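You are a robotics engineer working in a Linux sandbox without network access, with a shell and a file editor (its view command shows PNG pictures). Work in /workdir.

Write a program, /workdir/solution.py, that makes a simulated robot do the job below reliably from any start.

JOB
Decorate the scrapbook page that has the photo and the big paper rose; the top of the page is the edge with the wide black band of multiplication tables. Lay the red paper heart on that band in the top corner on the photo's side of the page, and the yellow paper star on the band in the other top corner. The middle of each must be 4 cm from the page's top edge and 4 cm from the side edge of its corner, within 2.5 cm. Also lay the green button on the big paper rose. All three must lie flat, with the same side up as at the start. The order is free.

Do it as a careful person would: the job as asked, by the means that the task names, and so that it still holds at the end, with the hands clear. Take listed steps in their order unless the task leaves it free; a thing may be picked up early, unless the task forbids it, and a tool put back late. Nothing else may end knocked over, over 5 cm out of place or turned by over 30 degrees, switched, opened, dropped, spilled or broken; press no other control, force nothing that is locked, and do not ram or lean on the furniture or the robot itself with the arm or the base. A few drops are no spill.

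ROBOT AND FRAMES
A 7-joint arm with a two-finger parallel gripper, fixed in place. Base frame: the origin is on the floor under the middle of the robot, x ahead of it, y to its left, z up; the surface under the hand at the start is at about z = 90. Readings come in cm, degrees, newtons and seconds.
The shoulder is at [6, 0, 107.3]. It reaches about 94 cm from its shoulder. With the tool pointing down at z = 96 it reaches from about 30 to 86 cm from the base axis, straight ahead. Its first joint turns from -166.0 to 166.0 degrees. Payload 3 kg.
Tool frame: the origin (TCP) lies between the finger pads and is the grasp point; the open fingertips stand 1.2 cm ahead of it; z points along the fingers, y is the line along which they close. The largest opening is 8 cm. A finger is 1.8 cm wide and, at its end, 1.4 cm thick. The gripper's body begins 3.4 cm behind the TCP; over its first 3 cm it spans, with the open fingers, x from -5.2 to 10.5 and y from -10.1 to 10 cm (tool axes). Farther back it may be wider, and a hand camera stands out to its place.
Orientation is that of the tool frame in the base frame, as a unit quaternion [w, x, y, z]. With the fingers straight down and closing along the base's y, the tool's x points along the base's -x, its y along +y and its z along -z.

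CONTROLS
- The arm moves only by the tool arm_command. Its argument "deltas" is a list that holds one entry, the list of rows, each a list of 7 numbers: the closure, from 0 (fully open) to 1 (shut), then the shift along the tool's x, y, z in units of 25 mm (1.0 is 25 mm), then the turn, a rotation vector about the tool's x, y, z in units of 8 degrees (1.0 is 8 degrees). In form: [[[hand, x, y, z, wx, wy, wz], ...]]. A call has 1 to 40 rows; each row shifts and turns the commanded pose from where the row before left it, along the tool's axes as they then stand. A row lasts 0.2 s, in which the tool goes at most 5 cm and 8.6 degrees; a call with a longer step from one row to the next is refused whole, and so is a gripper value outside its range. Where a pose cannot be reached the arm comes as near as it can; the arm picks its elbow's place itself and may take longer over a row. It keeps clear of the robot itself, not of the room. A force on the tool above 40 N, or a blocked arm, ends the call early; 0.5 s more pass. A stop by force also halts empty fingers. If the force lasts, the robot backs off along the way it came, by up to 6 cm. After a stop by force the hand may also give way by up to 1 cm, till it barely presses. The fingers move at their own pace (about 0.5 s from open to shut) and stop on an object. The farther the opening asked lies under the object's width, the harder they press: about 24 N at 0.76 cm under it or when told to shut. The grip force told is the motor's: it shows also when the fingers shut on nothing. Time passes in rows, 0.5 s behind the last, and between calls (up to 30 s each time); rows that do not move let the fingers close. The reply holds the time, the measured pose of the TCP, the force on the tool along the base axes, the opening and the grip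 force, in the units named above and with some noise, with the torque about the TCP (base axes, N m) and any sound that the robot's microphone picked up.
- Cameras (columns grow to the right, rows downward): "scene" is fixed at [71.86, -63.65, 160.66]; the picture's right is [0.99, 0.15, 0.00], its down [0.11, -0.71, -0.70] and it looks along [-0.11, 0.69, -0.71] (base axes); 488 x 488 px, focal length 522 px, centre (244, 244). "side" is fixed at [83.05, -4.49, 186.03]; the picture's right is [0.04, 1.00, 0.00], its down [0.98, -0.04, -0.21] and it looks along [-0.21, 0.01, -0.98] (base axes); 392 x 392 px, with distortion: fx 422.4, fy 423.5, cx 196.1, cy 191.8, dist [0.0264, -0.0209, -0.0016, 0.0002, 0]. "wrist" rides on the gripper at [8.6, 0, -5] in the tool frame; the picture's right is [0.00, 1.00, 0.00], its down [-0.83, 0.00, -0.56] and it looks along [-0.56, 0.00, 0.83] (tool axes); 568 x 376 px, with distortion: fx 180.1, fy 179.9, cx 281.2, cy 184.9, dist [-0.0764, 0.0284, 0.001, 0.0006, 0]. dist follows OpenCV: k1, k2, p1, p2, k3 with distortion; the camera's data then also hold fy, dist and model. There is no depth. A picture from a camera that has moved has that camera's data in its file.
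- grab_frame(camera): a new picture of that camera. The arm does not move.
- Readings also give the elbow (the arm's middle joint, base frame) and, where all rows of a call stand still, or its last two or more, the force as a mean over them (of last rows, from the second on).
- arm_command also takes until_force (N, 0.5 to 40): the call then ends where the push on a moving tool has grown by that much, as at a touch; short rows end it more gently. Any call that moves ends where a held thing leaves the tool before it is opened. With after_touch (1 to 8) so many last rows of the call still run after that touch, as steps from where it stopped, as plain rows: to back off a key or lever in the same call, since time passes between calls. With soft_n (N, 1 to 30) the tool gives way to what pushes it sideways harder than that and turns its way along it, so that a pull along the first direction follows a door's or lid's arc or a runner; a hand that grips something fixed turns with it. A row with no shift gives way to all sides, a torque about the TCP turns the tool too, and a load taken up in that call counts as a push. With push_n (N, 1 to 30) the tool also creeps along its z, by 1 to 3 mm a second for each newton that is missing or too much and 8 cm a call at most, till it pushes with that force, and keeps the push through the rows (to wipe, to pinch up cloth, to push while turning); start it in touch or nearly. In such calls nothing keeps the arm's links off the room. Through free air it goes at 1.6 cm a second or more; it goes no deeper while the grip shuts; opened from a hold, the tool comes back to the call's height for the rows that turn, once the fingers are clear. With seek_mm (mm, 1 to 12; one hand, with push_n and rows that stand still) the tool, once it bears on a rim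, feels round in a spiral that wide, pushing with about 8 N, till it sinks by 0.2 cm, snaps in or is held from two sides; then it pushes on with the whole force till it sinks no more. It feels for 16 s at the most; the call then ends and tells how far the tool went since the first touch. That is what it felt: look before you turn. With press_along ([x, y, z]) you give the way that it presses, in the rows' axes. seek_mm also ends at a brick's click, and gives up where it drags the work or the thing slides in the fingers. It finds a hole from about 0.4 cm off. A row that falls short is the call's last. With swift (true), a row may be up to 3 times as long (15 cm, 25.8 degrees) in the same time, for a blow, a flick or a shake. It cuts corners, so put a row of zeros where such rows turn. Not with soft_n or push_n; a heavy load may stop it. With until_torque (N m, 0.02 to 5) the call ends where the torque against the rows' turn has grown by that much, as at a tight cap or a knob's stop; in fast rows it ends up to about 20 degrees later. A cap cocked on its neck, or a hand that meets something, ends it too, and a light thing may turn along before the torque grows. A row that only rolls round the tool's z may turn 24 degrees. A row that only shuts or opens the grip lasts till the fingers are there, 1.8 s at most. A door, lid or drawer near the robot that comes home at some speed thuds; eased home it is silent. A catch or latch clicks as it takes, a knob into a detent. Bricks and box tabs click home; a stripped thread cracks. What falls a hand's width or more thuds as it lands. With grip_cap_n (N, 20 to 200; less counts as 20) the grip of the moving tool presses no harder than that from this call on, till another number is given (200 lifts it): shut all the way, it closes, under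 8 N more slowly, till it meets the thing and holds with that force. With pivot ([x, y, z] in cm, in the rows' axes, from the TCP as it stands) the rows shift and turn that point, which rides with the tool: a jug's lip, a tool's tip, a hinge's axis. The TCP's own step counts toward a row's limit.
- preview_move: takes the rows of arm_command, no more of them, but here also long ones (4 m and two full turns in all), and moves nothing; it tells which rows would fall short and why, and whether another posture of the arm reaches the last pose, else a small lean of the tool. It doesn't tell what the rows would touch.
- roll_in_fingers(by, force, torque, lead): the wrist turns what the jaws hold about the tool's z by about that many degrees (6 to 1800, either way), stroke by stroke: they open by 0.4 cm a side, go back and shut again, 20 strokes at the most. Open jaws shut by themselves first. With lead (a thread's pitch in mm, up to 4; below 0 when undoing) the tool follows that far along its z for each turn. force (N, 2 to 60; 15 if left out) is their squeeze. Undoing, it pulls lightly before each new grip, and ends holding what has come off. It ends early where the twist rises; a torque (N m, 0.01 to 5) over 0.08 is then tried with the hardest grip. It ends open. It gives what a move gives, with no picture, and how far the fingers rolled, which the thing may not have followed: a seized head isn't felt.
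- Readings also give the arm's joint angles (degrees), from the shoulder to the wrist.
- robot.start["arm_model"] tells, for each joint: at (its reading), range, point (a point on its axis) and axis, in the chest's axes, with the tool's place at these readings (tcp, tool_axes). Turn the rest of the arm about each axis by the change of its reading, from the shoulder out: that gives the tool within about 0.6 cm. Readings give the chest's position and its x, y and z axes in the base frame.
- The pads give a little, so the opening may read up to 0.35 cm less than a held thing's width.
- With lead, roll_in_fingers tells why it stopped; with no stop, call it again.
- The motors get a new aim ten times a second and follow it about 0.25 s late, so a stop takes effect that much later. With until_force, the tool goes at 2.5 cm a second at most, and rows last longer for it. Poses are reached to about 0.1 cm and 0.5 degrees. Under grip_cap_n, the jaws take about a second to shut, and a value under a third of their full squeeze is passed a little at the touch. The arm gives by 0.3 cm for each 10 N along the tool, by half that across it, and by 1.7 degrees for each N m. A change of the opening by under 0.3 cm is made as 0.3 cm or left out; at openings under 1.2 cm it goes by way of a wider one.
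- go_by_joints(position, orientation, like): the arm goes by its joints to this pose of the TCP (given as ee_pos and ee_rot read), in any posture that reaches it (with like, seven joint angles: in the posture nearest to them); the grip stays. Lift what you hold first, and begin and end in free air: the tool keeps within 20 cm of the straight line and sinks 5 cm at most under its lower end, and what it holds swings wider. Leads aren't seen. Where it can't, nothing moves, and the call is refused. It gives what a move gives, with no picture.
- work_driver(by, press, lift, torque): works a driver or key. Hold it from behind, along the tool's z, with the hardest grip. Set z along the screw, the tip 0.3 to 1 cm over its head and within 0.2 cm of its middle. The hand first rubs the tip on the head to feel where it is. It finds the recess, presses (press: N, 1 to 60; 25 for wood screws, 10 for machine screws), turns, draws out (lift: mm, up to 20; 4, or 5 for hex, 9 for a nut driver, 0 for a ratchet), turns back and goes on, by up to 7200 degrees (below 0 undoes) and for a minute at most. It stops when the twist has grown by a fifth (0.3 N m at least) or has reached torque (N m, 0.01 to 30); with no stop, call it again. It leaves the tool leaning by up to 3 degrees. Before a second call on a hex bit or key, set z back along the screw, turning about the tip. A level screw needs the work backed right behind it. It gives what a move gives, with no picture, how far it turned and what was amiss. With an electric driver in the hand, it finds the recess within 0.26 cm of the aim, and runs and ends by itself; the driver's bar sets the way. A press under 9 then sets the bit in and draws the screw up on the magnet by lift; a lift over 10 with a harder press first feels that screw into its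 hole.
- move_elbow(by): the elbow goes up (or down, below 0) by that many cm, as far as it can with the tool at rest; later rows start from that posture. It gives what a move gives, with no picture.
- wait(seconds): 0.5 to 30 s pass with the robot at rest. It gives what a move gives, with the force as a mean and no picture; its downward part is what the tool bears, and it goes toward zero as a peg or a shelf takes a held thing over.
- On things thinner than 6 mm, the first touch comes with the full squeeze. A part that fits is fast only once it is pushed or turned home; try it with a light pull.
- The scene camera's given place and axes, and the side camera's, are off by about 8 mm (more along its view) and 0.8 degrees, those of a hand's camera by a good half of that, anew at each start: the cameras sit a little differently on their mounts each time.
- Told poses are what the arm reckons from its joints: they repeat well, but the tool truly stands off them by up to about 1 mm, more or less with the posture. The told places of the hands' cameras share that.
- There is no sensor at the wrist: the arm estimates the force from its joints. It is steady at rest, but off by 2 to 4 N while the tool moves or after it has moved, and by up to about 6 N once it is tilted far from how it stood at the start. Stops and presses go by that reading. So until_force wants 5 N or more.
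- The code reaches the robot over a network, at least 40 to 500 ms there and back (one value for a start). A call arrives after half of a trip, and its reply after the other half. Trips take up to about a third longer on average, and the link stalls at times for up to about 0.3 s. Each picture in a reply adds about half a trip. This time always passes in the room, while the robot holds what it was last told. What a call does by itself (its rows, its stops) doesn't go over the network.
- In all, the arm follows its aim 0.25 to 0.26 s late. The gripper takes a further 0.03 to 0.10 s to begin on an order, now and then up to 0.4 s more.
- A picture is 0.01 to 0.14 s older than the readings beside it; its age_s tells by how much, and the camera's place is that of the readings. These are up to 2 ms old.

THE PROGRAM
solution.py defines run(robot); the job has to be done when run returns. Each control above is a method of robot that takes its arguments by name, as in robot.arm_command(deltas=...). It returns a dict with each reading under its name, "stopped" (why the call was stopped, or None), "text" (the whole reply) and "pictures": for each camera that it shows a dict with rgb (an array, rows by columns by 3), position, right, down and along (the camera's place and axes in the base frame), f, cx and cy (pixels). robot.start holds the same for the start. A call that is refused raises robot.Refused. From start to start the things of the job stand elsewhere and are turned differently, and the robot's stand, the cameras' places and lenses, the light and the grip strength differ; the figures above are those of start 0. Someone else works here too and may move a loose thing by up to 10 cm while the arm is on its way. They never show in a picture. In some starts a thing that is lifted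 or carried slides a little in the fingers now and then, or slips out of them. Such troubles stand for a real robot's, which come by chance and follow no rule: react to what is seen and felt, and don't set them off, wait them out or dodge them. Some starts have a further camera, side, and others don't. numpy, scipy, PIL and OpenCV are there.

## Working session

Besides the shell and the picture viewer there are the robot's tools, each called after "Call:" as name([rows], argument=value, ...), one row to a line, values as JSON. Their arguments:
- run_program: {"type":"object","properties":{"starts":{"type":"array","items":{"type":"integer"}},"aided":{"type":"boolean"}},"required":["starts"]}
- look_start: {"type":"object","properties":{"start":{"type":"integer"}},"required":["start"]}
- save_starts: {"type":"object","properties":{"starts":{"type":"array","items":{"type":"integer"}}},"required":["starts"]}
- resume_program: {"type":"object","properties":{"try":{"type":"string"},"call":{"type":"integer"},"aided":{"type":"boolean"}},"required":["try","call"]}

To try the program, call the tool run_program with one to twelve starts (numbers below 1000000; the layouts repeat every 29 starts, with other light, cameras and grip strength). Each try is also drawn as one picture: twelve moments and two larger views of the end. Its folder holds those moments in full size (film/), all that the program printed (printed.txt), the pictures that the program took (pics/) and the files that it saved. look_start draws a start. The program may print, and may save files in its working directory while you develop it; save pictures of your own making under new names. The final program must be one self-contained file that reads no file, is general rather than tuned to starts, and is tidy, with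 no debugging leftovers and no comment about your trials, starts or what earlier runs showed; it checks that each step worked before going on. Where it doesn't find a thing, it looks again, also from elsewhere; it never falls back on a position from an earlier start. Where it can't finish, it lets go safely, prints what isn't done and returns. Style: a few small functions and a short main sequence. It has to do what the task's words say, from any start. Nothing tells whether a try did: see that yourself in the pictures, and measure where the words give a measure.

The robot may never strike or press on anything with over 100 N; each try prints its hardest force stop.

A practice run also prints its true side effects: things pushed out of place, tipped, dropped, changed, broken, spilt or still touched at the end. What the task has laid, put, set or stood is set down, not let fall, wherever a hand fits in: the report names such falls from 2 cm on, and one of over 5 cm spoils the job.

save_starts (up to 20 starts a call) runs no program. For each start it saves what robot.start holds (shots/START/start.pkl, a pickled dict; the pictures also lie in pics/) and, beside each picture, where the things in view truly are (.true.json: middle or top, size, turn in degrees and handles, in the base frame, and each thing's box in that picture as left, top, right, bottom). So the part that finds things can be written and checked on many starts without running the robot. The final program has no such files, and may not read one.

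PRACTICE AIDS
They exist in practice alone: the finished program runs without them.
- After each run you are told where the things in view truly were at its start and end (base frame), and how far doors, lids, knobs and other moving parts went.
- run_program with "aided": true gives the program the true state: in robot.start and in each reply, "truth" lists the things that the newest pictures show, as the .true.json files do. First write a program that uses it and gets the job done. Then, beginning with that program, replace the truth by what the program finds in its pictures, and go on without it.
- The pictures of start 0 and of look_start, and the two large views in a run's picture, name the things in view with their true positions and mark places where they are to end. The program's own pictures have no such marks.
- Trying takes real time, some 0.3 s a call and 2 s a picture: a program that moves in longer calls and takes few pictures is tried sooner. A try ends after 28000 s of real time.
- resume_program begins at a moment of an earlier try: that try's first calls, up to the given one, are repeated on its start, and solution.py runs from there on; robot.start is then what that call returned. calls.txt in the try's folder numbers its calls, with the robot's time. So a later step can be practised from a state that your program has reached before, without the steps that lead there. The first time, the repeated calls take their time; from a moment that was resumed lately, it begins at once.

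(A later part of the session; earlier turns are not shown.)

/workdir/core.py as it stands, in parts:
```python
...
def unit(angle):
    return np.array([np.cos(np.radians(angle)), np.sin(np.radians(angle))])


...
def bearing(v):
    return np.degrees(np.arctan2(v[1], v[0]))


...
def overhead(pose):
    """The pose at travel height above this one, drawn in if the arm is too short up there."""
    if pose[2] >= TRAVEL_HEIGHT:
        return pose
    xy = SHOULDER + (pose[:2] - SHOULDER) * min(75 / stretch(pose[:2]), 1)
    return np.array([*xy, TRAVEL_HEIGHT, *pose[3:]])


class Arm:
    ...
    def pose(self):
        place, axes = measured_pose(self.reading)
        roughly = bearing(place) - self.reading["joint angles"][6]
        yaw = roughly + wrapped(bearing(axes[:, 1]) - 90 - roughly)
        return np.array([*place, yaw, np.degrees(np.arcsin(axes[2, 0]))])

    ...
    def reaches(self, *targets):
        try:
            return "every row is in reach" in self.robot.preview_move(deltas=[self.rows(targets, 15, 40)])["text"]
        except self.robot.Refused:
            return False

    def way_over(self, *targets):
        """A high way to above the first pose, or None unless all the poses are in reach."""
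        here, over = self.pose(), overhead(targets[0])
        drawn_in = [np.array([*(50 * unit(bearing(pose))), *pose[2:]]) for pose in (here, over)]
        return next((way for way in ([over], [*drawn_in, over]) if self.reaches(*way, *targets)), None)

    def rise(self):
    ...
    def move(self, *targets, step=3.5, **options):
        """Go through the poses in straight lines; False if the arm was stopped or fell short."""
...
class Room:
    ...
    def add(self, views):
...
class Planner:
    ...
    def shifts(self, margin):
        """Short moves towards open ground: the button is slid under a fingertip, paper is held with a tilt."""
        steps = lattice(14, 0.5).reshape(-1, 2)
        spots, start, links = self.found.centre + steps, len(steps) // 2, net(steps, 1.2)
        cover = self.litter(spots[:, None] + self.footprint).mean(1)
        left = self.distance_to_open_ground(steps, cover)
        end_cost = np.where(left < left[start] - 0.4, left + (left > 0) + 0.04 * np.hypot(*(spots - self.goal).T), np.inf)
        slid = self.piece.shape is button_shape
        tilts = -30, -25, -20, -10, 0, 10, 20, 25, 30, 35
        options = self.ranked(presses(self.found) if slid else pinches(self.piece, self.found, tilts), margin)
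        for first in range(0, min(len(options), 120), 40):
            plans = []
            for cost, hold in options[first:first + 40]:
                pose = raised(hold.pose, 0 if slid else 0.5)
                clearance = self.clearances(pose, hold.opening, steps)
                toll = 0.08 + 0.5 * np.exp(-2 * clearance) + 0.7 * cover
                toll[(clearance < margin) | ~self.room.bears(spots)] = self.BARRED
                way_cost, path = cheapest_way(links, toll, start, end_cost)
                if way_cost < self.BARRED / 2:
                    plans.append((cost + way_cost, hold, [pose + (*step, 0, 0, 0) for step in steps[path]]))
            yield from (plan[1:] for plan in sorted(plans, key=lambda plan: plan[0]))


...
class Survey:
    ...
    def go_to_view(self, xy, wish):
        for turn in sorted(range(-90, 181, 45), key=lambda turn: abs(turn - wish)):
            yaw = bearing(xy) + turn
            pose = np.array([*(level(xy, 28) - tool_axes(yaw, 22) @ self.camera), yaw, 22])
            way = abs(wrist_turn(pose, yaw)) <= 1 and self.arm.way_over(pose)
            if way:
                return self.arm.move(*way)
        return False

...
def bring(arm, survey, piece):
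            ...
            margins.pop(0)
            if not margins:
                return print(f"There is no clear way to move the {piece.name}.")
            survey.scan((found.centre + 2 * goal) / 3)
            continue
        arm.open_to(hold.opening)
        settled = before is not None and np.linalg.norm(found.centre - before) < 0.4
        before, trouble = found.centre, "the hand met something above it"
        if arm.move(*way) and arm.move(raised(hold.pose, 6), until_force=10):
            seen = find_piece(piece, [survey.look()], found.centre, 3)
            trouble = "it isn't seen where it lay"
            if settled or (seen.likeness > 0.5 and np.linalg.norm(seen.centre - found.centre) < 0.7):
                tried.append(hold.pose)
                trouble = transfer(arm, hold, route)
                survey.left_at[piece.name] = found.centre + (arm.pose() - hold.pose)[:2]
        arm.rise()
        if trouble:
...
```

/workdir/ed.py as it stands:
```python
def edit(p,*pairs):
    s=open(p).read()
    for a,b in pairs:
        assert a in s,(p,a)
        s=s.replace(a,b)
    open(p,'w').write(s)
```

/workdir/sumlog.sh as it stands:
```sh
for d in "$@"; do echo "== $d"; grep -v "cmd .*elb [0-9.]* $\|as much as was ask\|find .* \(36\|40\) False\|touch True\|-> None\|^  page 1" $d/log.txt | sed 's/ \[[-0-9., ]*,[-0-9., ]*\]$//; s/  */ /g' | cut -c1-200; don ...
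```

```bash
cd /workdir && sh sumlog.sh runs/017_start19 runs/017_start13
```

```text
== runs/017_start19
scan [67.27 -5.59] 9 t 25.1 cpu 4 pv 9 pg [75.0, -5.0] 90.0
 page 9 0.83 [75.01 -4.87] 0.0 1
scan [ 52.98 -11.87] [-22.04 -6.99] 9 t 50.4 cpu 19 pv 18 pg [75.0, -5.0] 90.0
 find heart 9 6 False 0.98 [-22.03 -7.03] 206 err [0.08 0.09]
 find heart 9 6 True 0.97 [-22. -6.97] 206 err [0.11 0.15]
 find heart 1 3 False 0.97 [-22.08 -7.13] 206 err [ 0.04 -0.01]
 TRANSFER [-21.44 -6.73 1.2 26.33 0. ] 4.0 clr 2.2 route 13 [-21.44 -6.73 2.6 26.33 0. ] [-17.44 1.27 2.6 26.33 0. ] [-13.44 8.26 2.6 26.33 0. ] [-10.56 11.44 2.6 26.33 0. ] [-10.56 11.44 2.6 26.33 0.
scan [56.98 7.86] [-18.03 12.74] 9 t 112.0 cpu 30 pv 28 pg [75.0, -5.0] 90.0
 find star 9 6 False 0.98 [-17.98 12.74] 34 err [0.03 0.16]
 find star 9 6 True 0.93 [-17.99 12.64] 33 err [0.02 0.06]
 find star 1 3 False 0.99 [-17.99 12.68] 34 err [0.02 0.11]
 TRANSFER [-18.16 13.36 1.2 106.3 0. ] 4.0 clr 2.4 route 17 [-18.16 13.36 2.6 106.3 0. ] [-16.16 4.36 2.6 106.3 0. ] [-16.16 -3.64 2.6 106.3 0. ] [-11.17 -10.64 2.6 106.3 0. ] [-11.33 -10.53 2.6 106.3
scan [33.92 10.6 ] [-41.08 15.49] 9 t 180.1 cpu 41 pv 38 pg [74.7, -4.9] 91.0
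 find button 9 6 False 0.96 [-41.2 15.57] 3 err [0.01 0.18]
 find button 9 6 True 0.95 [-41.19 15.56] 2 err [0.01 0.17]
 find button 1 3 False 0.81 [-41.31 15.43] 2 err [-0.11 0.05]
 TRANSFER [-46.37 17.7 1.69 67.98 15. ] None clr 0.83 route 4 [-46.37 17.7 1.69 67.98 15. ] [-45.87 17.7 1.69 67.98 15. ] [-44.87 18.2 1.69 67.98 15. ] [-44.37 18.2 1.69 67.98 15. ] [-44.37 18.2 1.69 
 -> the slide was stopped
scan [33.79 10.69] [-41.22 15.58] 9 t 230.4 cpu 57 pv 48 pg [74.7, -4.9] 91.0
 find button 9 6 False 0.94 [-38.41 14.38] -1 err [-0.01 0.09]
 find button 9 6 True 0.96 [-38.44 14.47] 0 err [-0.03 0.18]
 find button 1 3 False 0.99 [-38.38 14.41] 1 err [0.03 0.12]
 TRANSFER [-33.17 16.81 1.57 -80.02 5. ] None clr 0.03 route 14 [-33.17 16.81 1.57 -80.02 5. ] [-30.17 17.81 1.57 -80.02 5. ] [-26.67 18.31 1.57 -80.02 5. ] [-22.67 17.8 1.57 -80.02 5. ] [-22.17 17.8 
 -> the slide was stopped
scan [38.33 10.55] [-36.68 15.43] 9 t 282.5 cpu 68 pv 58 pg [74.7, -4.9] 91.0
 find button 9 6 False 0.93 [-38.32 14.12] 2 err [-0.01 0.14]
 find button 9 6 True 0.94 [-38.25 14.19] 2 err [0.05 0.2 ]
scan [60.06 -0.98] [-14.95 3.9 ] 9 t 312.2 cpu 78 pv 73 pg [74.7, -4.9] 91.0
scan [38.33 10.55] [-36.68 15.43] 9 t 336.9 cpu 85 pv 82 pg [74.7, -4.9] 91.0
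 find button 9 6 False 0.93 [-38.32 14.13] 2 err [-0.02 0.14]
 find button 9 6 True 0.94 [-38.26 14.23] 2 err [0.04 0.24]
 find button 1 3 False 0.0 [-36.87 13.13] 0 err [ 1.44 -0.86]
 TRANSFER [-32.64 13.75 1.64 91.98 10. ] None clr -0.0 route 12 [-32.64 13.75 1.64 91.98 10. ] [-28.64 15.74 1.64 91.98 10. ] [-25.14 15.74 1.64 91.98 10. ] [-22.14 15.24 1.64 91.98 10. ]
scan [47.19 10.86] [-27.82 15.75] 9 t 399.1 cpu 98 pv 92 pg [74.7, -4.9] 91.0
 find button 9 6 False 0.97 [-27.89 15.49] 4 err [0.02 0.11]
 find button 9 6 True 0.9 [-27.92 15.42] 18 err [-0.01 0.04]
 find button 1 3 False 0.98 [-27.98 15.44] -1 err [-0.07 0.06]
 TRANSFER [-27.89 15.49 1.2 -6.44 0. ] 1.9 clr 1.62 route 20 [-27.89 15.49 2.6 -6.44 0. ] [-18.89 11.49 2.6 -6.44 0. ] [-10.89 5.49 2.6 -6.44 0. ] [-3.89 -1.52 2.6 -6.44 0. ] [-3.3 -1.25 2.6 -6.44 0. 
scan [67.01 -4.88] [-8. -0.] 9 t 471.4 cpu 110 pv 121 pg [74.7, -4.9] 91.0
 page 9 0.78 [74.74 -4.73] 0.1 1
 find heart 9 2 False 0.96 [-11.38 11.07] 206 err [0.04 0.22]
 find heart 9 2 True 0.94 [-11.3 10.85] 207 err [ 0.12 -0. ]
 find star 9 2 False 0.96 [-10.99 -11.36] 34 err [-0.02 0.1 ]
 find star 9 2 True 0.93 [-10.92 -11.13] 33 err [0.04 0.33]
 find button 9 2 False 0.69 [-3.02 -1.52] 4 err [0.12 0.04]
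 find button 9 2 True 0.95 [-3.16 -1.49] 1 err [-0.02 0.07]
== runs/017_start13
scan [71.35 -4.65] 9 t 30.1 cpu 4 pv 13 pg [80.0, -5.0] 90.0
 page 9 0.83 [79.94 -5.06] 0.0 1
scan [52.66 -2.93] [-27.28 2.13] 9 t 59.1 cpu 19 pv 22 pg [80.0, -5.0] 90.0
 find heart 9 6 False 0.98 [-27.31 2.12] 293 err [-0.07 0.05]
 find heart 9 6 True 0.98 [-27.28 2.18] 292 err [-0.04 0.11]
 find heart 1 3 False 0.99 [-27.29 2.12] 293 err [-0.05 0.05]
 TRANSFER [-27.15 2.62 1.34 156.8 -10. ] 3.5 clr 1.1 route 7 [-27.15 2.62 1.84 156.8 -10. ] [-25.15 3.12 1.84 156.8 -10. ] [-23.65 3.12 1.84 156.8 -10. ] [-21.65 3.62 1.84 156.8 -10. ] [-21.65 3.62 1.
scan [58.12 -1.86] [-21.82 3.21] 9 t 123.5 cpu 28 pv 32 pg [80.0, -5.0] 90.0
 find heart 9 6 False 0.98 [-21.82 3.19] 294 err [0.02 0.12]
 find heart 9 6 True 0.96 [-21.76 3.21] 294 err [0.08 0.14]
 find heart 1 3 False 0.99 [-21.8 3.16] 294 err [0.04 0.1 ]
 TRANSFER [-21.54 3.58 1.2 159.26 0. ] 3.5 clr 2.4 route 9 [-21.54 3.58 2.6 159.26 0. ] [-16.54 6.58 2.6 159.26 0. ] [-12.54 9.57 2.6 159.26 0. ] [-10.87 11.54 2.6 159.26 0. ]
scan [ 47.52 -23.97] [-32.43 -18.9 ] 9 t 194.3 cpu 38 pv 42 pg [80.0, -5.0] 90.0
 find star 9 6 False 0.98 [-32.46 -19. ] 41 err [-0.04 0.03]
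 find star 9 6 True 0.92 [-32.46 -18.97] 40 err [-0.05 0.06]
 find star 1 3 False 1.0 [-32.42 -19.02] 41 err [-0. 0.01]
 TRANSFER [-31.91 -19.34 1.2 148.62 0. ] 4.0 clr 1.38 route 18 [-31.91 -19.34 4. 148.62 0. ] [-25.9 -11.34 2.6 148.62 0. ] [-17.9 -9.34 2.6 148.62 0. ] [-10.6 -11.49 2.6 148.62 0. ]
 cmd 7 {} 227.1 [48.07, -24.35, 94.07] w 3.23 0.2 F [0.0, 1.5, -1.7] elb 138.82 stopped in row 7: the held thing left the tool; the commanded pose is 
 -> it slipped
scan [ 47.51 -24.01] [-32.43 -18.94] 9 t 252.9 cpu 49 pv 52 pg [80.0, -5.0] 90.0
 find star 9 6 False 0.97 [-32.4 -18.92] 18 err [-0.04 0.05]
 find star 9 6 True 0.93 [-32.37 -18.88] 18 err [-0.01 0.09]
 find star 1 3 False 0.99 [-32.44 -18.88] 18 err [-0.08 0.09]
 TRANSFER [-33.19 -18.65 1.34 -18.43 10. ] 4.0 clr 1.36 route 2 [-33.19 -18.65 1.84 -18.43 10. ] [-32.19 -18.65 1.84 -18.43 10. ] [-32.19 -18.65 1.84 -18.43 10. ]
scan [ 48.5 -24.07] [-31.44 -19.01] 9 t 317.8 cpu 63 pv 62 pg [80.0, -5.0] 90.0
 find star 9 6 False 0.98 [-31.47 -19.01] 18 err [-0.01 0.06]
 find star 9 6 True 0.95 [-31.43 -19.08] 16 err [ 0.03 -0.01]
 find star 1 3 False 0.99 [-31.47 -19. ] 18 err [-0. 0.07]
 TRANSFER [-32.09 -18.81 1.2 -18.41 0. ] 4.0 clr 1.42 route 17 [-32.09 -18.81 4. -18.41 0. ] [-26.09 -14.81 4. -3.41 0. ] [-17.09 -10.81 2.6 -3.41 0. ] [-12.09 -10.81 2.6 -3.41 0. ] [-11.8 -11.11 2.6 
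scan [ 57.84 -10.51] [-22.1 -5.44] 9 t 388.9 cpu 74 pv 74 pg [80.0, -5.0] 90.0
 find button 9 6 False 0.91 [-22.06 -5.39] 2 err [-0.02 0.04]
 find button 9 6 True 0.93 [-22.11 -5.38] 1 err [-0.06 0.05]
 find button 1 3 False 0.84 [-22.01 -5.48] 5 err [ 0.03 -0.04]
 TRANSFER [-22.11 -5.38 1.2 41.04 0. ] 1.9 clr 2.24 route 15 [-22.11 -5.38 2.6 41.04 0. ] [-14.1 -2.39 2.6 41.04 0. ] [-8.1 -2.39 2.6 41.04 0. ] [-3.3 -1.25 2.6 41.04 0. ]
 cmd 32 {'until_force': 12} 423.8 [68.75, -7.49, 92.46] w 1.12 0.1 F [0.2, -1.9, 1.3] elb 132.3 stopped in row 18: the held thing left the tool; the commanded pose is
 -> it slipped
scan [68.74 -7.52] [-11.2 -2.46] 9 t 446.5 cpu 85 pv 84 pg [80.0, -5.0] 90.0
 find button 9 6 False 0.98 [-11.94 -2.38] 4 err [-0. 0.05]
 find button 9 6 True 0.86 [-11.9 -2.5] 0 err [ 0.04 -0.06]
 find button 1 3 False 0.92 [-11.88 -2.33] 3 err [0.06 0.11]
 TRANSFER [-11.94 -2.38 1.2 53.62 0. ] 1.9 clr 2.4 route 8 [-11.94 -2.38 2.6 53.62 0. ] [-9.94 -2.38 2.6 53.62 0. ] [-7.94 -2.38 2.6 53.62 0. ] [-3.94 -1.39 2.6 53.62 0. ] [-3.3 -1.25 2.6 53.62 0. ]
scan [71.94 -5.06] [-8. -0.] 9 t 510.7 cpu 95 pv 106 pg [80.3, -5.1] 90.0
 page 9 0.75 [80.33 -5.08] 0.7 1
 find heart 9 2 False 0.95 [-11.29 11.09] 299 err [-0. 0.16]
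 find heart 9 2 True 0.91 [-11.28 10.92] 299 err [ 0.01 -0. ]
 find star 9 2 False 0.94 [-11.27 -11.17] 32 err [-0.04 0.08]
 find star 9 2 True 0.93 [-11.18 -11.05] 32 err [0.05 0.2 ]
 find button 9 2 False 0.7 [-3.64 -1.22] 2 err [0.11 0.05]
 find button 9 2 True 0.99 [-3.75 -1.17] 30 err [-0.01 0.09]
```

```bash
cd /workdir && grep -n -B3 -A3 "SHORT" runs/017_start9/log.txt | cut -c1-420; echo; grep -n -A12 "TRANSFER.*None" runs/017_start19/log.txt | cut -c1-220; grep -n "36[0-2]\.[0-9]" runs/017_start9/calls.txt | cut -c1-400 | head
```

```text
81-scan [47.23 39.51] [-23.69  -5.47] 9 t 348.4 cpu 66 pv 65 pg [60.1, 60.1] 135.0
82-  find button 9 6 False 0.98 [-23.69  -5.5 ] 0 err [ 0.05 -0.  ]
83-  find button 9 6 True 0.97 [-23.71  -5.54] 4 err [ 0.06 -0.04]
84:   SHORT [   6.95   12.07   -0.02 -188.05   21.9 ] [38.4, 56.3, 12.7, 26.3, 5.4, 113.5, 46.6] t: 361.2 ee_pos: [54.2, 51.57, 109.98] ee_rot: [-0.19, -0.017, 0.982, -0.001] ft_force: [-1.4, 0.2, 0.1] torque: [-0.06, -0.28, 0.05] gripper_width: 3.1 gripper_force: 0.1 joint angles: [38.4, 56.3, 1
85-  find button 9 36 False 0.98 [-23.69  -5.5 ] 0 err [ 0.05 -0.  ]
86-     cmd 3 {} 384.9 [54.17, 51.42, 110.09] w 0.65 0.0 F [-0.6, 1.6, 1.0] elb 117.9 
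87-scan [47.25 39.5 ] [-23.69  -5.5 ] 9 t 384.9 cpu 77 pv 81 pg [60.1, 60.1] 135.0
88-  find button 9 6 False 0.97 [-23.69  -5.54] 4 err [ 0.08 -0.03]
89-  find button 9 6 True 0.96 [-23.65  -5.5 ] 1 err [0.07 0.02]
90:   SHORT [   6.9    11.93    0.09 -192.3    22.14] [37.6, 56.8, 15.8, 25.6, 2.9, 114.1, 46.9] t: 397.7 ee_pos: [54.18, 51.4, 110.09] ee_rot: [-0.192, -0.019, 0.981, -0.002] ft_force: [-0.6, 1.6, 1.0] torque: [-0.16, -0.16, 0.2] gripper_width: 3.05 gripper_force: 0.1 joint angles: [37.6, 56.8, 
91-  find button 9 36 False 0.97 [-23.69  -5.54] 4 err [ 0.08 -0.03]
92-scan [47.28 39.47] [-23.69  -5.54] 9 t 418.7 cpu 88 pv 91 pg [60.1, 60.1] 135.0
93-  find button 9 6 False 0.95 [-23.68  -5.52] 2 err [ 0.07 -0.01]

48:  TRANSFER [-46.37  17.7    1.69  67.98  15.  ] None clr 0.83 route 4 [-46.37  17.7    1.69  67.98  15.  ] [-45.87  17.7    1.69  67.98  15.  ] [-44.87  18.2    1.69  67.98  15.  ] [-44.37  18.2    1.69  67.98  15.  ]
49-     cmd 6 {'until_force': 7} 207.2 [28.64, 12.81, 92.7] w 8.0 0.0 F [-1.6, 0.5, 2.0] elb 137.31 
50-     cmd 12 {'until_force': 6} 209.8 [28.61, 12.83, 91.44] w 8.0 0.0 F [-1.6, -0.4, 2.3] elb 137.88 stopped in row 10: the force on the tool changed by as much as was ask
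51-   touch True [-0.02  0.02 -0.25  0.15 -0.09]
52-     cmd 10 {'until_force': 18} 211.2 [28.61, 12.83, 91.37] w 8.0 0.2 F [-1.3, -0.8, 1.3] elb 137.81 stopped in row 4: the force on the tool changed by as much as was aske
53-  -> the slide was stopped
54-scan [33.79 10.69] [-41.22  15.58] 9 t 230.4 cpu 57 pv 48 pg [74.7, -4.9] 91.0
55-  find button 9 6 False 0.94 [-38.41  14.38] -1 err [-0.01  0.09]
56-  find button 9 6 True 0.96 [-38.44  14.47] 0 err [-0.03  0.18]
57-     cmd 4 {'until_force': 10} 254.0 [41.79, 11.9, 97.55] w 7.97 0.1 F [-0.4, 0.6, 0.5] elb 138.19 
58-  find button 1 3 False 0.99 [-38.38  14.41] 1 err [0.03 0.12]
59:  TRANSFER [-33.17  16.81   1.57 -80.02   5.  ] None clr 0.03 route 14 [-33.17  16.81   1.57 -80.02   5.  ] [-30.17  17.81   1.57 -80.02   5.  ] [-26.67  18.31   1.57 -80.02   5.  ] [-22.67  17.8    1.57 -80.02   5.  
60-     cmd 5 {'until_force': 7} 256.9 [41.85, 11.94, 92.6] w 7.97 0.0 F [-0.5, -0.8, 1.0] elb 139.1 
61-     cmd 12 {'until_force': 6} 259.5 [41.92, 12.0, 91.58] w 7.97 0.0 F [-1.0, 0.7, 2.8] elb 139.2 stopped in row 10: the force on the tool changed by as much as was ask
62-   touch True [ 0.08  0.08  0.01 -0.08  0.4 ]
63-     cmd 40 {'until_force': 18} 262.5 [43.6, 12.89, 91.29] w 7.97 0.1 F [0.2, 0.5, 3.8] elb 139.39 stopped in row 12: the force on the tool changed by as much as was ask
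64-  -> the slide was stopped
65-scan [38.33 10.55] [-36.68  15.43] 9 t 282.5 cpu 68 pv 58 pg [74.7, -4.9] 91.0
66-  find button 9 6 False 0.93 [-38.32  14.12] 2 err [-0.01  0.14]
67-  find button 9 6 True 0.94 [-38.25  14.19] 2 err [0.05 0.2 ]
68-scan [60.06 -0.98] [-14.95   3.9 ] 9 t 312.2 cpu 78 pv 73 pg [74.7, -4.9] 91.0
69-scan [38.33 10.55] [-36.68  15.43] 9 t 336.9 cpu 85 pv 82 pg [74.7, -4.9] 91.0
70-  find button 9 6 False 0.93 [-38.32  14.13] 2 err [-0.02  0.14]
71-  find button 9 6 True 0.94 [-38.26  14.23] 2 err [0.04 0.24]
--
74:  TRANSFER [-32.64  13.75   1.64  91.98  10.  ] None clr -0.0 route 12 [-32.64  13.75   1.64  91.98  10.  ] [-28.64  15.74   1.64  91.98  10.  ] [-25.14  15.74   1.64  91.98  10.  ] [-22.14  15.24   1.64  91.98  10.  
75-     cmd 5 {'until_force': 7} 362.1 [42.35, 8.94, 92.65] w 8.0 0.1 F [-1.2, 0.3, 0.9] elb 139.91 
76-     cmd 12 {'until_force': 6} 364.8 [42.36, 8.92, 91.59] w 8.0 0.1 F [-1.2, -0.5, 2.1] elb 139.9 stopped in row 11: the force on the tool changed by as much as was ask
77-   touch True [-0.01  0.06 -0.05 -0.06  0.06]
78-     cmd 40 {'until_force': 18} 373.4 [51.75, 10.81, 91.51] w 8.0 0.1 F [-4.2, 0.0, 9.5] elb 138.49 
79-     cmd 4 {'until_force': 18} 374.7 [52.81, 10.38, 91.52] w 8.0 0.1 F [-4.3, 1.8, 8.5] elb 138.22 
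80-  -> None
81-scan [47.19 10.86] [-27.82  15.75] 9 t 399.1 cpu 98 pv 92 pg [74.7, -4.9] 91.0
82-  find button 9 6 False 0.97 [-27.89  15.49] 4 err [0.02 0.11]
83-  find button 9 6 True 0.9 [-27.92  15.42] 18 err [-0.01  0.04]
84-     cmd 4 {'until_force': 10} 420.4 [47.17, 10.61, 97.22] w 3.07 0.1 F [-0.2, 0.3, 0.5] elb 139.81 
85-  find button 1 3 False 0.98 [-27.98  15.44] -1 err [-0.07  0.06]
86-  TRANSFER [-27.89  15.49   1.2   -6.44   0.  ] 1.9 clr 1.62 route 20 [-27.89  15.49   2.6   -6.44   0.  ] [-18.89  11.49   2.6   -6.44   0.  ] [-10.89   5.49   2.6   -6.44   0.  ] [-3.89 -1.52  2.6  -6.44  0.  ] [-3.
237:237 360.3 s arm_command
238:238 361.2 s arm_command
239:239 362.4 s arm_command
```

```bash
cd /workdir && cat ed.py && python - <<'E'
from ed import edit
edit('parts/b_arm.py',
('''    def way_over(self, *targets):
        """A high way to above the first pose, or None unless all the poses are in reach."""
        here, over = self.pose(), overhead(targets[0])
        drawn_in = [np.array([*(50 * unit(bearing(pose))), *pose[2:]]) for pose in (here, over)]
        return next((way for way in ([over], [*drawn_in, over]) if self.reaches(*way, *targets)), None)
''','''    def detour(self, target):
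        """A way that turns the hand at mid reach, where the arm is freest."""
        return [np.array([*(50 * unit(bearing(pose))), *pose[2:]]) for pose in (self.pose(), target)] + [target]

    def way_over(self, *targets):
        """A high way to above the first pose, or None unless all the poses are in reach."""
        over = overhead(targets[0])
        return next((way for way in ([over], self.detour(over)) if self.reaches(*way, *targets)), None)

    def travel(self, way):
        """Follow a high way; if the arm only falls short on it, finish by the detour."""
        return self.move(*way) or (not self.reading["stopped"] and self.move(*self.detour(way[-1])))
'''))
edit('parts/g_survey.py',('return self.arm.move(*way)','return self.arm.travel(way)'))
edit('parts/h_main.py',('if arm.move(*way) and','if arm.travel(way) and'))
edit('parts/f_plan.py',('''        end_cost = np.where(left < left[start] - 0.4, left + (left > 0) + 0.04 * np.hypot(*(spots - self.goal).T), np.inf)
''','''        end_cost = left + (left > 0) + 0.04 * np.hypot(*(spots - self.goal).T)
        end_cost[~(left < left[start] - 0.4)] = np.inf
'''))
E
sh mk.sh; awk 'length>120{print FILENAME": "FNR": "length}' core.py; grep -n "text\b" runs/017_start9/log.txt | head -3; python -m pyflakes --version
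```

```text
def edit(p,*pairs):
    s=open(p).read()
    for a,b in pairs:
        assert a in s,(p,a)
        s=s.replace(a,b)
    open(p,'w').write(s)
838 core.py
python3.13: No module named pyflakes
```

```bash
cd /workdir && python - <<'E'
import ast,re,collections
s=open('core.py').read(); t=ast.parse(s)
defs=set()
for n in ast.walk(t):
    if isinstance(n,(ast.FunctionDef,ast.ClassDef)): defs.add(n.name)
    if isinstance(n,ast.Name) and isinstance(n.ctx,ast.Store): defs.add(n.id)
    if isinstance(n,ast.Attribute) and isinstance(n.ctx,ast.Store): defs.add(n.attr)
    if isinstance(n,ast.alias): defs.add((n.asname or n.name).split('.')[-1])
    if isinstance(n,ast.arg): defs.add(n.arg)
for d in sorted(defs):
    if len(re.findall(r'\b'+d+r'\b',s))<2: print('unused',d)
E
grep -n -B3 "^# -----" core.py | cut -c1-80
```

```text
unused run
46-    return np.concatenate([xy, np.full(np.shape(xy)[:-1] + (1,), COUNTER + he
47-
48-
49:# ---------------------------------------------------------------- the arm
--
165-        return View(picture, self.reading if camera == "wrist" else None)
166-
167-
168:# ---------------------------------------------------------------- pictures
--
264-    return error
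265-
266-
267:# ---------------------------------------------------------------- finding t
--
374-               key=lambda found: found.likeness)
375-
376-
377:# ---------------------------------------------------------------- what stan
--
462-        return ndimage.map_coordinates(self.ground, np.moveaxis((xy - self.c
463-
464-
465:# ---------------------------------------------------------------- planning
--
651-            yield from (plan[1:] for plan in sorted(plans, key=lambda plan: 
652-
653-
654:# ---------------------------------------------------------------- looking a
--
760-        return found.likeness > 0.55 and np.linalg.norm(found.centre - self.
761-
762-
763:# ---------------------------------------------------------------- the job
```

Call:
run_program(starts=[11,16,3,8,0,1], aided=true)

```text
start 11: the program ran to its end; ended at 505 s after 375 calls; force stops 0; side effects: none; picture: runs/018_start11/film.png
truly, at the start (base frame, cm): paper heart middle [43.3, 19.3, 90.1], turned 145.0 degrees; scrapbook page middle [56.6, 63.6, 90.0], turned 135.0 degrees; paper star middle [30.3, 62.1, 90.1], turned 119.0 degrees; button middle [18.4, 47.7, 90.1], turned 78.0 degrees; paper rose middle [57.3, 61.3, 90.3], turned 135.0 degrees; tags drawer middle [23.4, 41.6, 97.0], slid to 0.0 (shut 0.0, open 7.5); hole punch lever middle [12.3, 54.9, 95.8], turned to -0.0 degrees (shut 0.0, open 16.0); gems drawer middle [29.0, 36.0, 97.0], slid to 0.0 (shut 0.0, open 7.5); hole punch middle [11.7, 54.1, 91.9], turned 140.0 degrees; scraps drawer middle [23.4, 41.6, 92.0], slid to 0.0 (shut 0.0, open 7.5); trim chest middle [28.5, 35.6, 95.2], turned 135.0 degrees; spares drawer middle [29.0, 36.0, 92.0], slid to 0.0 (shut 0.0,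 open 7.5); tiny paper scrap middle [25.6, 61.7, 90.0], turned 135.0 degrees; buttons drawer middle [34.5, 30.5, 97.0], slid to 0.0 (shut 0.0, open 7.5); water glass middle [0.0, 63.6, 94.6], turned 135.0 degrees; checked paper scrap middle [27.6, 67.2, 90.2], turned 135.0 degrees
truly, at the end (base frame, cm): paper heart middle [41.0, 63.3, 90.2], turned -176.0 degrees; scrapbook page middle [56.6, 63.6, 90.0], turned 135.0 degrees; paper star middle [56.6, 47.7, 90.2], turned 101.0 degrees; button middle [55.2, 60.2, 90.7], turned 77.0 degrees; paper rose middle [57.3, 61.3, 90.4], turned 135.0 degrees; park photo middle [57.0, 70.0, 90.1], turned 135.0 degrees; clear cap middle [25.2, 80.0, 100.2], turned 83.0 degrees; pearl mist pump middle [25.2, 80.0, 100.3], slid to -0.0 (shut 0.0, open 0.5); checked paper scrap middle [27.6, 67.2, 90.2], turned 135.0 degrees; border punch lever middle [31.7, 85.4, 93.5], turned to -0.0 degrees (shut 0.0, open 14.0); pearl mist bottle middle [25.2, 80.0, 94.6], turned 83.0 degrees; border punch middle [31.8, 85.2, 91.2], turned 125.0 degrees; ink blending tool middle [41.8, 92.7, 95.6], turned 121.0 degrees; large paper scrap middle [23.6, 70.0, 90.2], turned 135.0 degrees; brown ink pad middle [42.4, 93.0, 91.0], turned 122.0 degrees; lid of the brown ink pad middle [42.4, 93.0, 90.6], turned 122.0 degrees
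truly, parts that move: tags drawer slides from 0 (shut) to 75 (open) mm: 0 at the start, 0 to 0 on the way, 0 at the end; hole punch lever turns from 0 (shut) to 16 (open) degrees: -0 at the start, -0 to -0 on the way, -0 at the end; gems drawer slides from 0 (shut) to 75 (open) mm: 0 at the start, 0 to 0 on the way, 0 at the end; scraps drawer slides from 0 (shut) to 75 (open) mm: 0 at the start, 0 to 0 on the way, 0 at the end; spares drawer slides from 0 (shut) to 75 (open) mm: 0 at the start, 0 to 0 on the way, 0 at the end; buttons drawer slides from 0 (shut) to 75 (open) mm: 0 at the start, 0 to 0 on the way, 0 at the end; studs drawer slides from 0 (shut) to 75 (open) mm: 0 at the start, 0 to 0 on the way, 0 at the end; pearl mist pump slides from 0 (shut) to 5 (open) mm: -0 at the start, -0 to -0 on the way, -0 at the end
Moving the heart: it slipped.
Moving the button: it isn't seen where it lay.
The heart, the star and the button lie in their places.

start 16: the program ran to its end; ended at 480 s after 339 calls; force stops 0; side effects: none; picture: runs/018_start16/film.png
truly, at the start (base frame, cm): paper heart middle [55.3, -27.8, 90.1], turned -150.0 degrees; scrapbook page middle [85.0, 0.0, 90.0], turned 90.0 degrees; paper star middle [55.1, -2.2, 90.1], turned -149.0 degrees; button middle [65.7, 8.8, 90.1], turned -59.0 degrees; paper rose middle [83.9, -2.1, 90.3], turned 90.0 degrees; hole punch lever middle [47.5, 25.1, 95.8], turned to -0.0 degrees (shut 0.0, open 16.0); hole punch middle [46.5, 25.0, 91.9], turned 95.0 degrees; tags drawer middle [46.0, 7.9, 97.0], slid to 0.0 (shut 0.0, open 7.5); water glass middle [45.0, 40.0, 94.6], turned 90.0 degrees; scraps drawer middle [46.0, 7.9, 92.0], slid to 0.0 (shut 0.0, open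 7.5); gems drawer middle [46.0, 0.0, 97.0], slid to 0.0 (shut 0.0, open 7.5); trim chest middle [45.3, 0.0, 95.2], turned 90.0 degrees; tiny paper scrap middle [61.7, 20.6, 90.0], turned 90.0 degrees; spares drawer middle [46.0, 0.0, 92.0], slid to 0.0 (shut 0.0, open 7.5); large paper scrap middle [66.2, 27.8, 90.2], turned 90.0 degrees; checked paper scrap middle [67.0, 23.0, 90.2], turned 90.0 degrees
truly, at the end (base frame, cm): paper heart middle [74.0, 11.0, 90.2], turned -17.0 degrees; scrapbook page middle [85.0, 0.0, 90.0], turned 90.0 degrees; paper star middle [74.0, -11.7, 90.2], turned -151.0 degrees; button middle [81.8, -1.3, 90.7], turned -60.0 degrees; paper rose middle [83.9, -2.1, 90.4], turned 90.0 degrees; park photo middle [89.8, 4.2, 90.1], turned 90.0 degrees; clear cap middle [74.4, 33.8, 100.2], turned 38.0 degrees; pearl mist pump middle [74.4, 33.8, 100.3], slid to -0.0 (shut 0.0, open 0.5); curved paper scrap middle [69.8, 23.0, 90.2], turned 90.0 degrees; border punch lever middle [82.8, 33.0, 93.5], turned to -0.0 degrees (shut 0.0, open 14.0); checked paper scrap middle [67.0, 23.0, 90.2], turned 90.0 degrees; pearl mist bottle middle [74.4, 33.8, 94.6], turned 38.0 degrees; ink blending tool middle [95.1, 31.1, 95.6], turned 76.0 degrees; border punch middle [82.8, 32.8, 91.2], turned 80.0 degrees; tiny paper scrap middle [61.7, 20.6, 90.0], turned 90.0 degrees; large paper scrap middle [66.2, 27.8, 90.2], turned 90.0 degrees
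truly, parts that move: hole punch lever turns from 0 (shut) to 16 (open) degrees: -0 at the start, -0 to -0 on the way, -0 at the end; tags drawer slides from 0 (shut) to 75 (open) mm: 0 at the start, 0 to 0 on the way, 0 at the end; scraps drawer slides from 0 (shut) to 75 (open) mm: 0 at the start, 0 to 0 on the way, 0 at the end; gems drawer slides from 0 (shut) to 75 (open) mm: 0 at the start, 0 to 0 on the way, 0 at the end; spares drawer slides from 0 (shut) to 75 (open) mm: 0 at the start, 0 to 0 on the way, 0 at the end; buttons drawer slides from 0 (shut) to 75 (open) mm: 0 at the start, 0 to 0 on the way, 0 at the end; studs drawer slides from 0 (shut) to 75 (open) mm: 0 at the start, 0 to 0 on the way, 0 at the end; pearl mist pump slides from 0 (shut) to 5 (open) mm: -0 at the start, -0 to -0 on the way, -0 at the end
Moving the button: it isn't seen where it lay.
The heart, the star and the button lie in their places.

start 3: the program ran to its end; ended at 328 s after 263 calls; force stops 0; side effects: none; picture: runs/018_start3/film.png
truly, at the start (base frame, cm): paper heart middle [40.5, 33.1, 90.1], turned -4.0 degrees; scrapbook page middle [56.6, 56.6, 90.0], turned 135.0 degrees; paper star middle [38.2, 46.1, 90.1], turned 146.0 degrees; button middle [34.9, 43.3, 90.1], turned 54.0 degrees; paper rose middle [57.3, 54.3, 90.3], turned 135.0 degrees; buttons drawer middle [34.5, 23.4, 97.0], slid to 0.0 (shut 0.0, open 7.5); gems drawer middle [29.0, 29.0, 97.0], slid to 0.0 (shut 0.0, open 7.5); trim chest middle [28.5, 28.5, 95.2], turned 135.0 degrees; tape runner middle [52.4, 26.6, 90.8], turned 57.0 degrees; tags drawer middle [23.4, 34.5, 97.0], slid to 0.0 (shut 0.0, open 7.5); scraps drawer middle [23.4, 34.5, 92.0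], slid to 0.0 (shut 0.0, open 7.5); script paper middle [65.3, 20.9, 92.3], its own corners [[71.9, 17.7, 92.4], [66.1, 28.2, 92.5], [58.7, 24.1, 92.1], [64.5, 13.6, 91.6]], 100% lying open; ruler middle [58.0, 1.4, 90.1], turned 138.0 degrees; label sheet middle [76.8, 24.1, 92.5], its own corners [[95.0, 18.2, 92.4], [77.4, 43.1, 92.5], [58.6, 29.9, 92.4], [76.2, 5.0, 92.2]], 100% lying open; hole punch lever middle [12.3, 47.8, 95.8], turned to -0.0 degrees (shut 0.0, open 16.0); tiny paper scrap middle [25.6, 54.7, 90.0], turned 135.0 degrees
truly, at the end (base frame, cm): paper heart middle [40.8, 56.4, 90.2], turned 0.0 degrees; scrapbook page middle [56.6, 56.6, 90.0], turned 135.0 degrees; paper star middle [56.6, 40.5, 90.2], turned 145.0 degrees; button middle [55.0, 53.6, 90.7], turned 55.0 degrees; paper rose middle [57.3, 54.3, 90.4], turned 135.0 degrees; park photo middle [57.0, 62.9, 90.1], turned 135.0 degrees; clear cap middle [25.2, 73.0, 100.2], turned 83.0 degrees; pearl mist pump middle [25.2, 73.0, 100.3], slid to -0.0 (shut 0.0, open 0.5); curved paper scrap middle [29.6, 62.1, 90.2], turned 135.0 degrees; border punch lever middle [31.7, 78.3, 93.5], turned to -0.0 degrees (shut 0.0, open 14.0); checked paper scrap middle [27.6, 60.1, 90.2], turned 135.0 degrees; pearl mist bottle middle [25.2, 73.0, 94.6], turned 83.0 degrees; ink blending tool middle [41.8, 85.7, 95.6], turned 121.0 degrees; border punch middle [31.8, 78.1, 91.2], turned 125.0 degrees; tiny paper scrap middle [25.6, 54.7, 90.0], turned 135.0 degrees; large paper scrap middle [23.6, 62.9, 90.2], turned 135.0 degrees
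truly, parts that move: buttons drawer slides from 0 (shut) to 75 (open) mm: 0 at the start, 0 to 0 on the way, 0 at the end; gems drawer slides from 0 (shut) to 75 (open) mm: 0 at the start, 0 to 0 on the way, 0 at the end; tags drawer slides from 0 (shut) to 75 (open) mm: 0 at the start, 0 to 0 on the way, 0 at the end; scraps drawer slides from 0 (shut) to 75 (open) mm: 0 at the start, 0 to 0 on the way, 0 at the end; hole punch lever turns from 0 (shut) to 16 (open) degrees: -0 at the start, -0 to -0 on the way, -0 at the end; studs drawer slides from 0 (shut) to 75 (open) mm: 0 at the start, 0 to 0 on the way, 0 at the end; spares drawer slides from 0 (shut) to 75 (open) mm: 0 at the start, 0 to 0 on the way, 0 at the end; pearl mist pump slides from 0 (shut) to 5 (open) mm: -0 at the start, -0 to -0 on the way, -0 at the end
The heart, the star and the button lie in their places.

start 8: the program ran to its end; ended at 336 s after 256 calls; force stops 0; side effects: none; picture: runs/018_start8/film.png
truly, at the start (base frame, cm): paper heart middle [29.8, 45.2, 90.1], turned 141.0 degrees; scrapbook page middle [56.6, 56.6, 90.0], turned 135.0 degrees; paper star middle [40.0, 34.2, 90.1], turned 164.0 degrees; button middle [38.2, 43.1, 90.1], turned 167.0 degrees; paper rose middle [57.3, 54.3, 90.3], turned 135.0 degrees; buttons drawer middle [34.5, 23.4, 97.0], slid to 0.0 (shut 0.0, open 7.5); gems drawer middle [29.0, 29.0, 97.0], slid to 0.0 (shut 0.0, open 7.5); trim chest middle [28.5, 28.5, 95.2], turned 135.0 degrees; studs drawer middle [34.5, 23.4, 92.0], slid to 0.0 (shut 0.0, open 7.5); tags drawer middle [23.4, 34.5, 97.0], slid to 0.0 (shut 0.0, open 7.5); spares drawer middle [29.0, 29.0, 92.0], slid to 0.0 (shut 0.0, open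 7.5); scraps drawer middle [23.4, 34.5, 92.0], slid to 0.0 (shut 0.0, open 7.5); tape runner middle [52.4, 26.6, 90.8], turned 57.0 degrees; hole punch lever middle [12.3, 47.8, 95.8], turned to -0.0 degrees (shut 0.0, open 16.0); hole punch middle [11.7, 47.0, 91.9], turned 140.0 degrees; script paper middle [65.3, 20.9, 92.3], its own corners [[71.9, 17.7, 92.4], [66.1, 28.2, 92.5], [58.7, 24.1, 92.1], [64.5, 13.6, 91.6]], 100% lying open
truly, at the end (base frame, cm): paper heart middle [40.8, 56.6, 90.2], turned 140.0 degrees; scrapbook page middle [56.6, 56.6, 90.0], turned 135.0 degrees; paper star middle [56.6, 40.6, 90.2], turned 164.0 degrees; button middle [55.2, 53.3, 90.7], turned 167.0 degrees; paper rose middle [57.3, 54.3, 90.4], turned 135.0 degrees; park photo middle [57.0, 62.9, 90.1], turned 135.0 degrees; clear cap middle [25.2, 73.0, 100.2], turned 83.0 degrees; pearl mist pump middle [25.2, 73.0, 100.3], slid to -0.0 (shut 0.0, open 0.5); curved paper scrap middle [29.6, 62.1, 90.2], turned 135.0 degrees; border punch lever middle [31.7, 78.3, 93.5], turned to -0.0 degrees (shut 0.0, open 14.0); checked paper scrap middle [27.6, 60.1, 90.2], turned 135.0 degrees; pearl mist bottle middle [25.2, 73.0, 94.6], turned 83.0 degrees; ink blending tool middle [41.8, 85.7, 95.6], turned 121.0 degrees; border punch middle [31.8, 78.1, 91.2], turned 125.0 degrees; tiny paper scrap middle [25.6, 54.7, 90.0], turned 135.0 degrees; large paper scrap middle [23.6, 62.9, 90.2], turned 135.0 degrees
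truly, parts that move: buttons drawer slides from 0 (shut) to 75 (open) mm: 0 at the start, 0 to 0 on the way, 0 at the end; gems drawer slides from 0 (shut) to 75 (open) mm: 0 at the start, 0 to 0 on the way, 0 at the end; studs drawer slides from 0 (shut) to 75 (open) mm: 0 at the start, 0 to 0 on the way, 0 at the end; tags drawer slides from 0 (shut) to 75 (open) mm: 0 at the start, 0 to 0 on the way, 0 at the end; spares drawer slides from 0 (shut) to 75 (open) mm: 0 at the start, 0 to 0 on the way, 0 at the end; scraps drawer slides from 0 (shut) to 75 (open) mm: 0 at the start, 0 to 0 on the way, 0 at the end; hole punch lever turns from 0 (shut) to 16 (open) degrees: -0 at the start, -0 to -0 on the way, -0 at the end; pearl mist pump slides from 0 (shut) to 5 (open) mm: -0 at the start, -0 to -0 on the way, -0 at the end
The heart, the star and the button lie in their places.

start 0: the program ran to its end; ended at 569 s after 454 calls; force stops 0; side effects: none; picture: runs/018_start0/film.png
truly, at the start (base frame, cm): paper heart middle [62.4, -16.5, 90.1], turned -119.0 degrees; scrapbook page middle [80.0, -5.0, 90.0], turned 90.0 degrees; paper star middle [56.7, -1.2, 90.1], turned 36.0 degrees; button middle [51.0, 14.6, 90.1], turned 147.0 degrees; paper rose middle [78.9, -7.1, 90.3], turned 90.0 degrees; tags drawer middle [41.0, 2.9, 97.0], slid to 0.0 (shut 0.0, open 7.5); gems drawer middle [41.0, -5.0, 97.0], slid to 0.0 (shut 0.0, open 7.5); trim chest middle [40.3, -5.0, 95.2], turned 90.0 degrees; buttons drawer middle [41.0, -12.9, 97.0], slid to 0.0 (shut 0.0, open 7.5); scraps drawer middle [41.0, 2.9, 92.0], slid to 0.0 (shut 0.0, open 7.5); spares drawer middle [41.0, -5.0, 92.0], slid to 0.0 (shut 0.0, open 7.5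); studs drawer middle [41.0, -12.9, 92.0], slid to 0.0 (shut 0.0, open 7.5); hole punch lever middle [42.5, 20.1, 95.8], turned to -0.0 degrees (shut 0.0, open 16.0); hole punch middle [41.5, 20.0, 91.9], turned 95.0 degrees; tiny paper scrap middle [56.7, 15.6, 90.0], turned 90.0 degrees; checked paper scrap middle [62.0, 18.0, 90.2], turned 90.0 degrees
truly, at the end (base frame, cm): paper heart middle [68.7, 6.0, 90.2], turned -142.0 degrees; scrapbook page middle [80.0, -5.0, 90.0], turned 90.0 degrees; paper star middle [68.9, -15.9, 90.2], turned 36.0 degrees; button middle [76.9, -6.3, 90.7], turned 142.0 degrees; paper rose middle [78.9, -7.1, 90.4], turned 90.0 degrees; park photo middle [84.8, -0.8, 90.1], turned 90.0 degrees; ink blending tool middle [90.1, 26.1, 95.6], turned 76.0 degrees; clear cap middle [69.4, 28.8, 100.2], turned 38.0 degrees; pearl mist pump middle [69.4, 28.8, 100.3], slid to -0.0 (shut 0.0, open 0.5); border punch lever middle [77.8, 28.0, 93.5], turned to -0.0 degrees (shut 0.0, open 14.0); brown ink pad middle [90.8, 25.8, 91.0], turned 78.0 degrees; border punch middle [77.8, 27.8, 91.2], turned 80.0 degrees; lid of the brown ink pad middle [90.8, 25.8, 90.6], turned 78.0 degrees; curved paper scrap middle [64.8, 18.0, 90.2], turned 90.0 degrees; pearl mist bottle middle [69.4, 28.8, 94.6], turned 38.0 degrees; checked paper scrap middle [62.0, 18.0, 90.2], turned 90.0 degrees
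truly, parts that move: tags drawer slides from 0 (shut) to 75 (open) mm: 0 at the start, 0 to 0 on the way, 0 at the end; gems drawer slides from 0 (shut) to 75 (open) mm: 0 at the start, 0 to 0 on the way, 0 at the end; buttons drawer slides from 0 (shut) to 75 (open) mm: 0 at the start, 0 to 0 on the way, 0 at the end; scraps drawer slides from 0 (shut) to 75 (open) mm: 0 at the start, 0 to 0 on the way, 0 at the end; spares drawer slides from 0 (shut) to 75 (open) mm: 0 at the start, 0 to 0 on the way, 0 at the end; studs drawer slides from 0 (shut) to 75 (open) mm: 0 at the start, 0 to 0 on the way, 0 at the end; hole punch lever turns from 0 (shut) to 16 (open) degrees: -0 at the start, -0 to -0 on the way, -0 at the end; pearl mist pump slides from 0 (shut) to 5 (open) mm: -0 at the start, -0 to -0 on the way, -0 at the end
Moving the button: it slipped.
Moving the button: it slipped.
The heart, the star and the button lie in their places.

start 1: the program ran to its end; ended at 288 s after 263 calls; force stops 0; side effects: none; picture: runs/018_start1/film.png
truly, at the start (base frame, cm): paper heart middle [45.2, 15.7, 90.1], turned -81.0 degrees; scrapbook page middle [56.6, 56.6, 90.0], turned 135.0 degrees; paper star middle [36.5, 42.6, 90.1], turned -67.0 degrees; button middle [38.0, 65.0, 90.1], turned 138.0 degrees; paper rose middle [57.3, 54.3, 90.3], turned 135.0 degrees; gems drawer middle [29.0, 29.0, 97.0], slid to 0.0 (shut 0.0, open 7.5); tags drawer middle [23.4, 34.5, 97.0], slid to 0.0 (shut 0.0, open 7.5); trim chest middle [28.5, 28.5, 95.2], turned 135.0 degrees; buttons drawer middle [34.5, 23.4, 97.0], slid to 0.0 (shut 0.0, open 7.5); spares drawer middle [29.0, 29.0, 92.0], slid to 0.0 (shut 0.0, open 7.5); scraps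 drawer middle [23.4, 34.5, 92.0], slid to 0.0 (shut 0.0, open 7.5); studs drawer middle [34.5, 23.4, 92.0], slid to 0.0 (shut 0.0, open 7.5); tape runner middle [52.4, 26.6, 90.8], turned 57.0 degrees; tiny paper scrap middle [25.6, 54.7, 90.0], turned 135.0 degrees; hole punch lever middle [12.3, 47.8, 95.8], turned to -0.0 degrees (shut 0.0, open 16.0); checked paper scrap middle [27.6, 60.1, 90.2], turned 135.0 degrees
truly, at the end (base frame, cm): paper heart middle [41.1, 56.5, 90.2], turned -66.0 degrees; scrapbook page middle [56.6, 56.6, 90.0], turned 135.0 degrees; paper star middle [56.8, 40.9, 90.2], turned -67.0 degrees; button middle [55.2, 53.5, 90.7], turned 137.0 degrees; paper rose middle [57.3, 54.3, 90.4], turned 135.0 degrees; park photo middle [57.0, 62.9, 90.1], turned 135.0 degrees; clear cap middle [25.2, 73.0, 100.2], turned 83.0 degrees; pearl mist pump middle [25.2, 73.0, 100.3], slid to -0.0 (shut 0.0, open 0.5); curved paper scrap middle [29.6, 62.1, 90.2], turned 135.0 degrees; border punch lever middle [31.7, 78.3, 93.5], turned to -0.0 degrees (shut 0.0, open 14.0); checked paper scrap middle [27.6, 60.1, 90.2], turned 135.0 degrees; pearl mist bottle middle [25.2, 73.0, 94.6], turned 83.0 degrees; ink blending tool middle [41.8, 85.7, 95.6], turned 121.0 degrees; border punch middle [31.8, 78.1, 91.2], turned 125.0 degrees; tiny paper scrap middle [25.6, 54.7, 90.0], turned 135.0 degrees; large paper scrap middle [23.6, 62.9, 90.2], turned 135.0 degrees
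truly, parts that move: gems drawer slides from 0 (shut) to 75 (open) mm: 0 at the start, 0 to 0 on the way, 0 at the end; tags drawer slides from 0 (shut) to 75 (open) mm: 0 at the start, 0 to 0 on the way, 0 at the end; buttons drawer slides from 0 (shut) to 75 (open) mm: 0 at the start, 0 to 0 on the way, 0 at the end; spares drawer slides from 0 (shut) to 75 (open) mm: 0 at the start, 0 to 0 on the way, 0 at the end; scraps drawer slides from 0 (shut) to 75 (open) mm: 0 at the start, 0 to 0 on the way, 0 at the end; studs drawer slides from 0 (shut) to 75 (open) mm: 0 at the start, 0 to 0 on the way, 0 at the end; hole punch lever turns from 0 (shut) to 16 (open) degrees: -0 at the start, -0 to -0 on the way, -0 at the end; pearl mist pump slides from 0 (shut) to 5 (open) mm: -0 at the start, -0 to -0 on the way, -0 at the end
The heart, the star and the button lie in their places.
```

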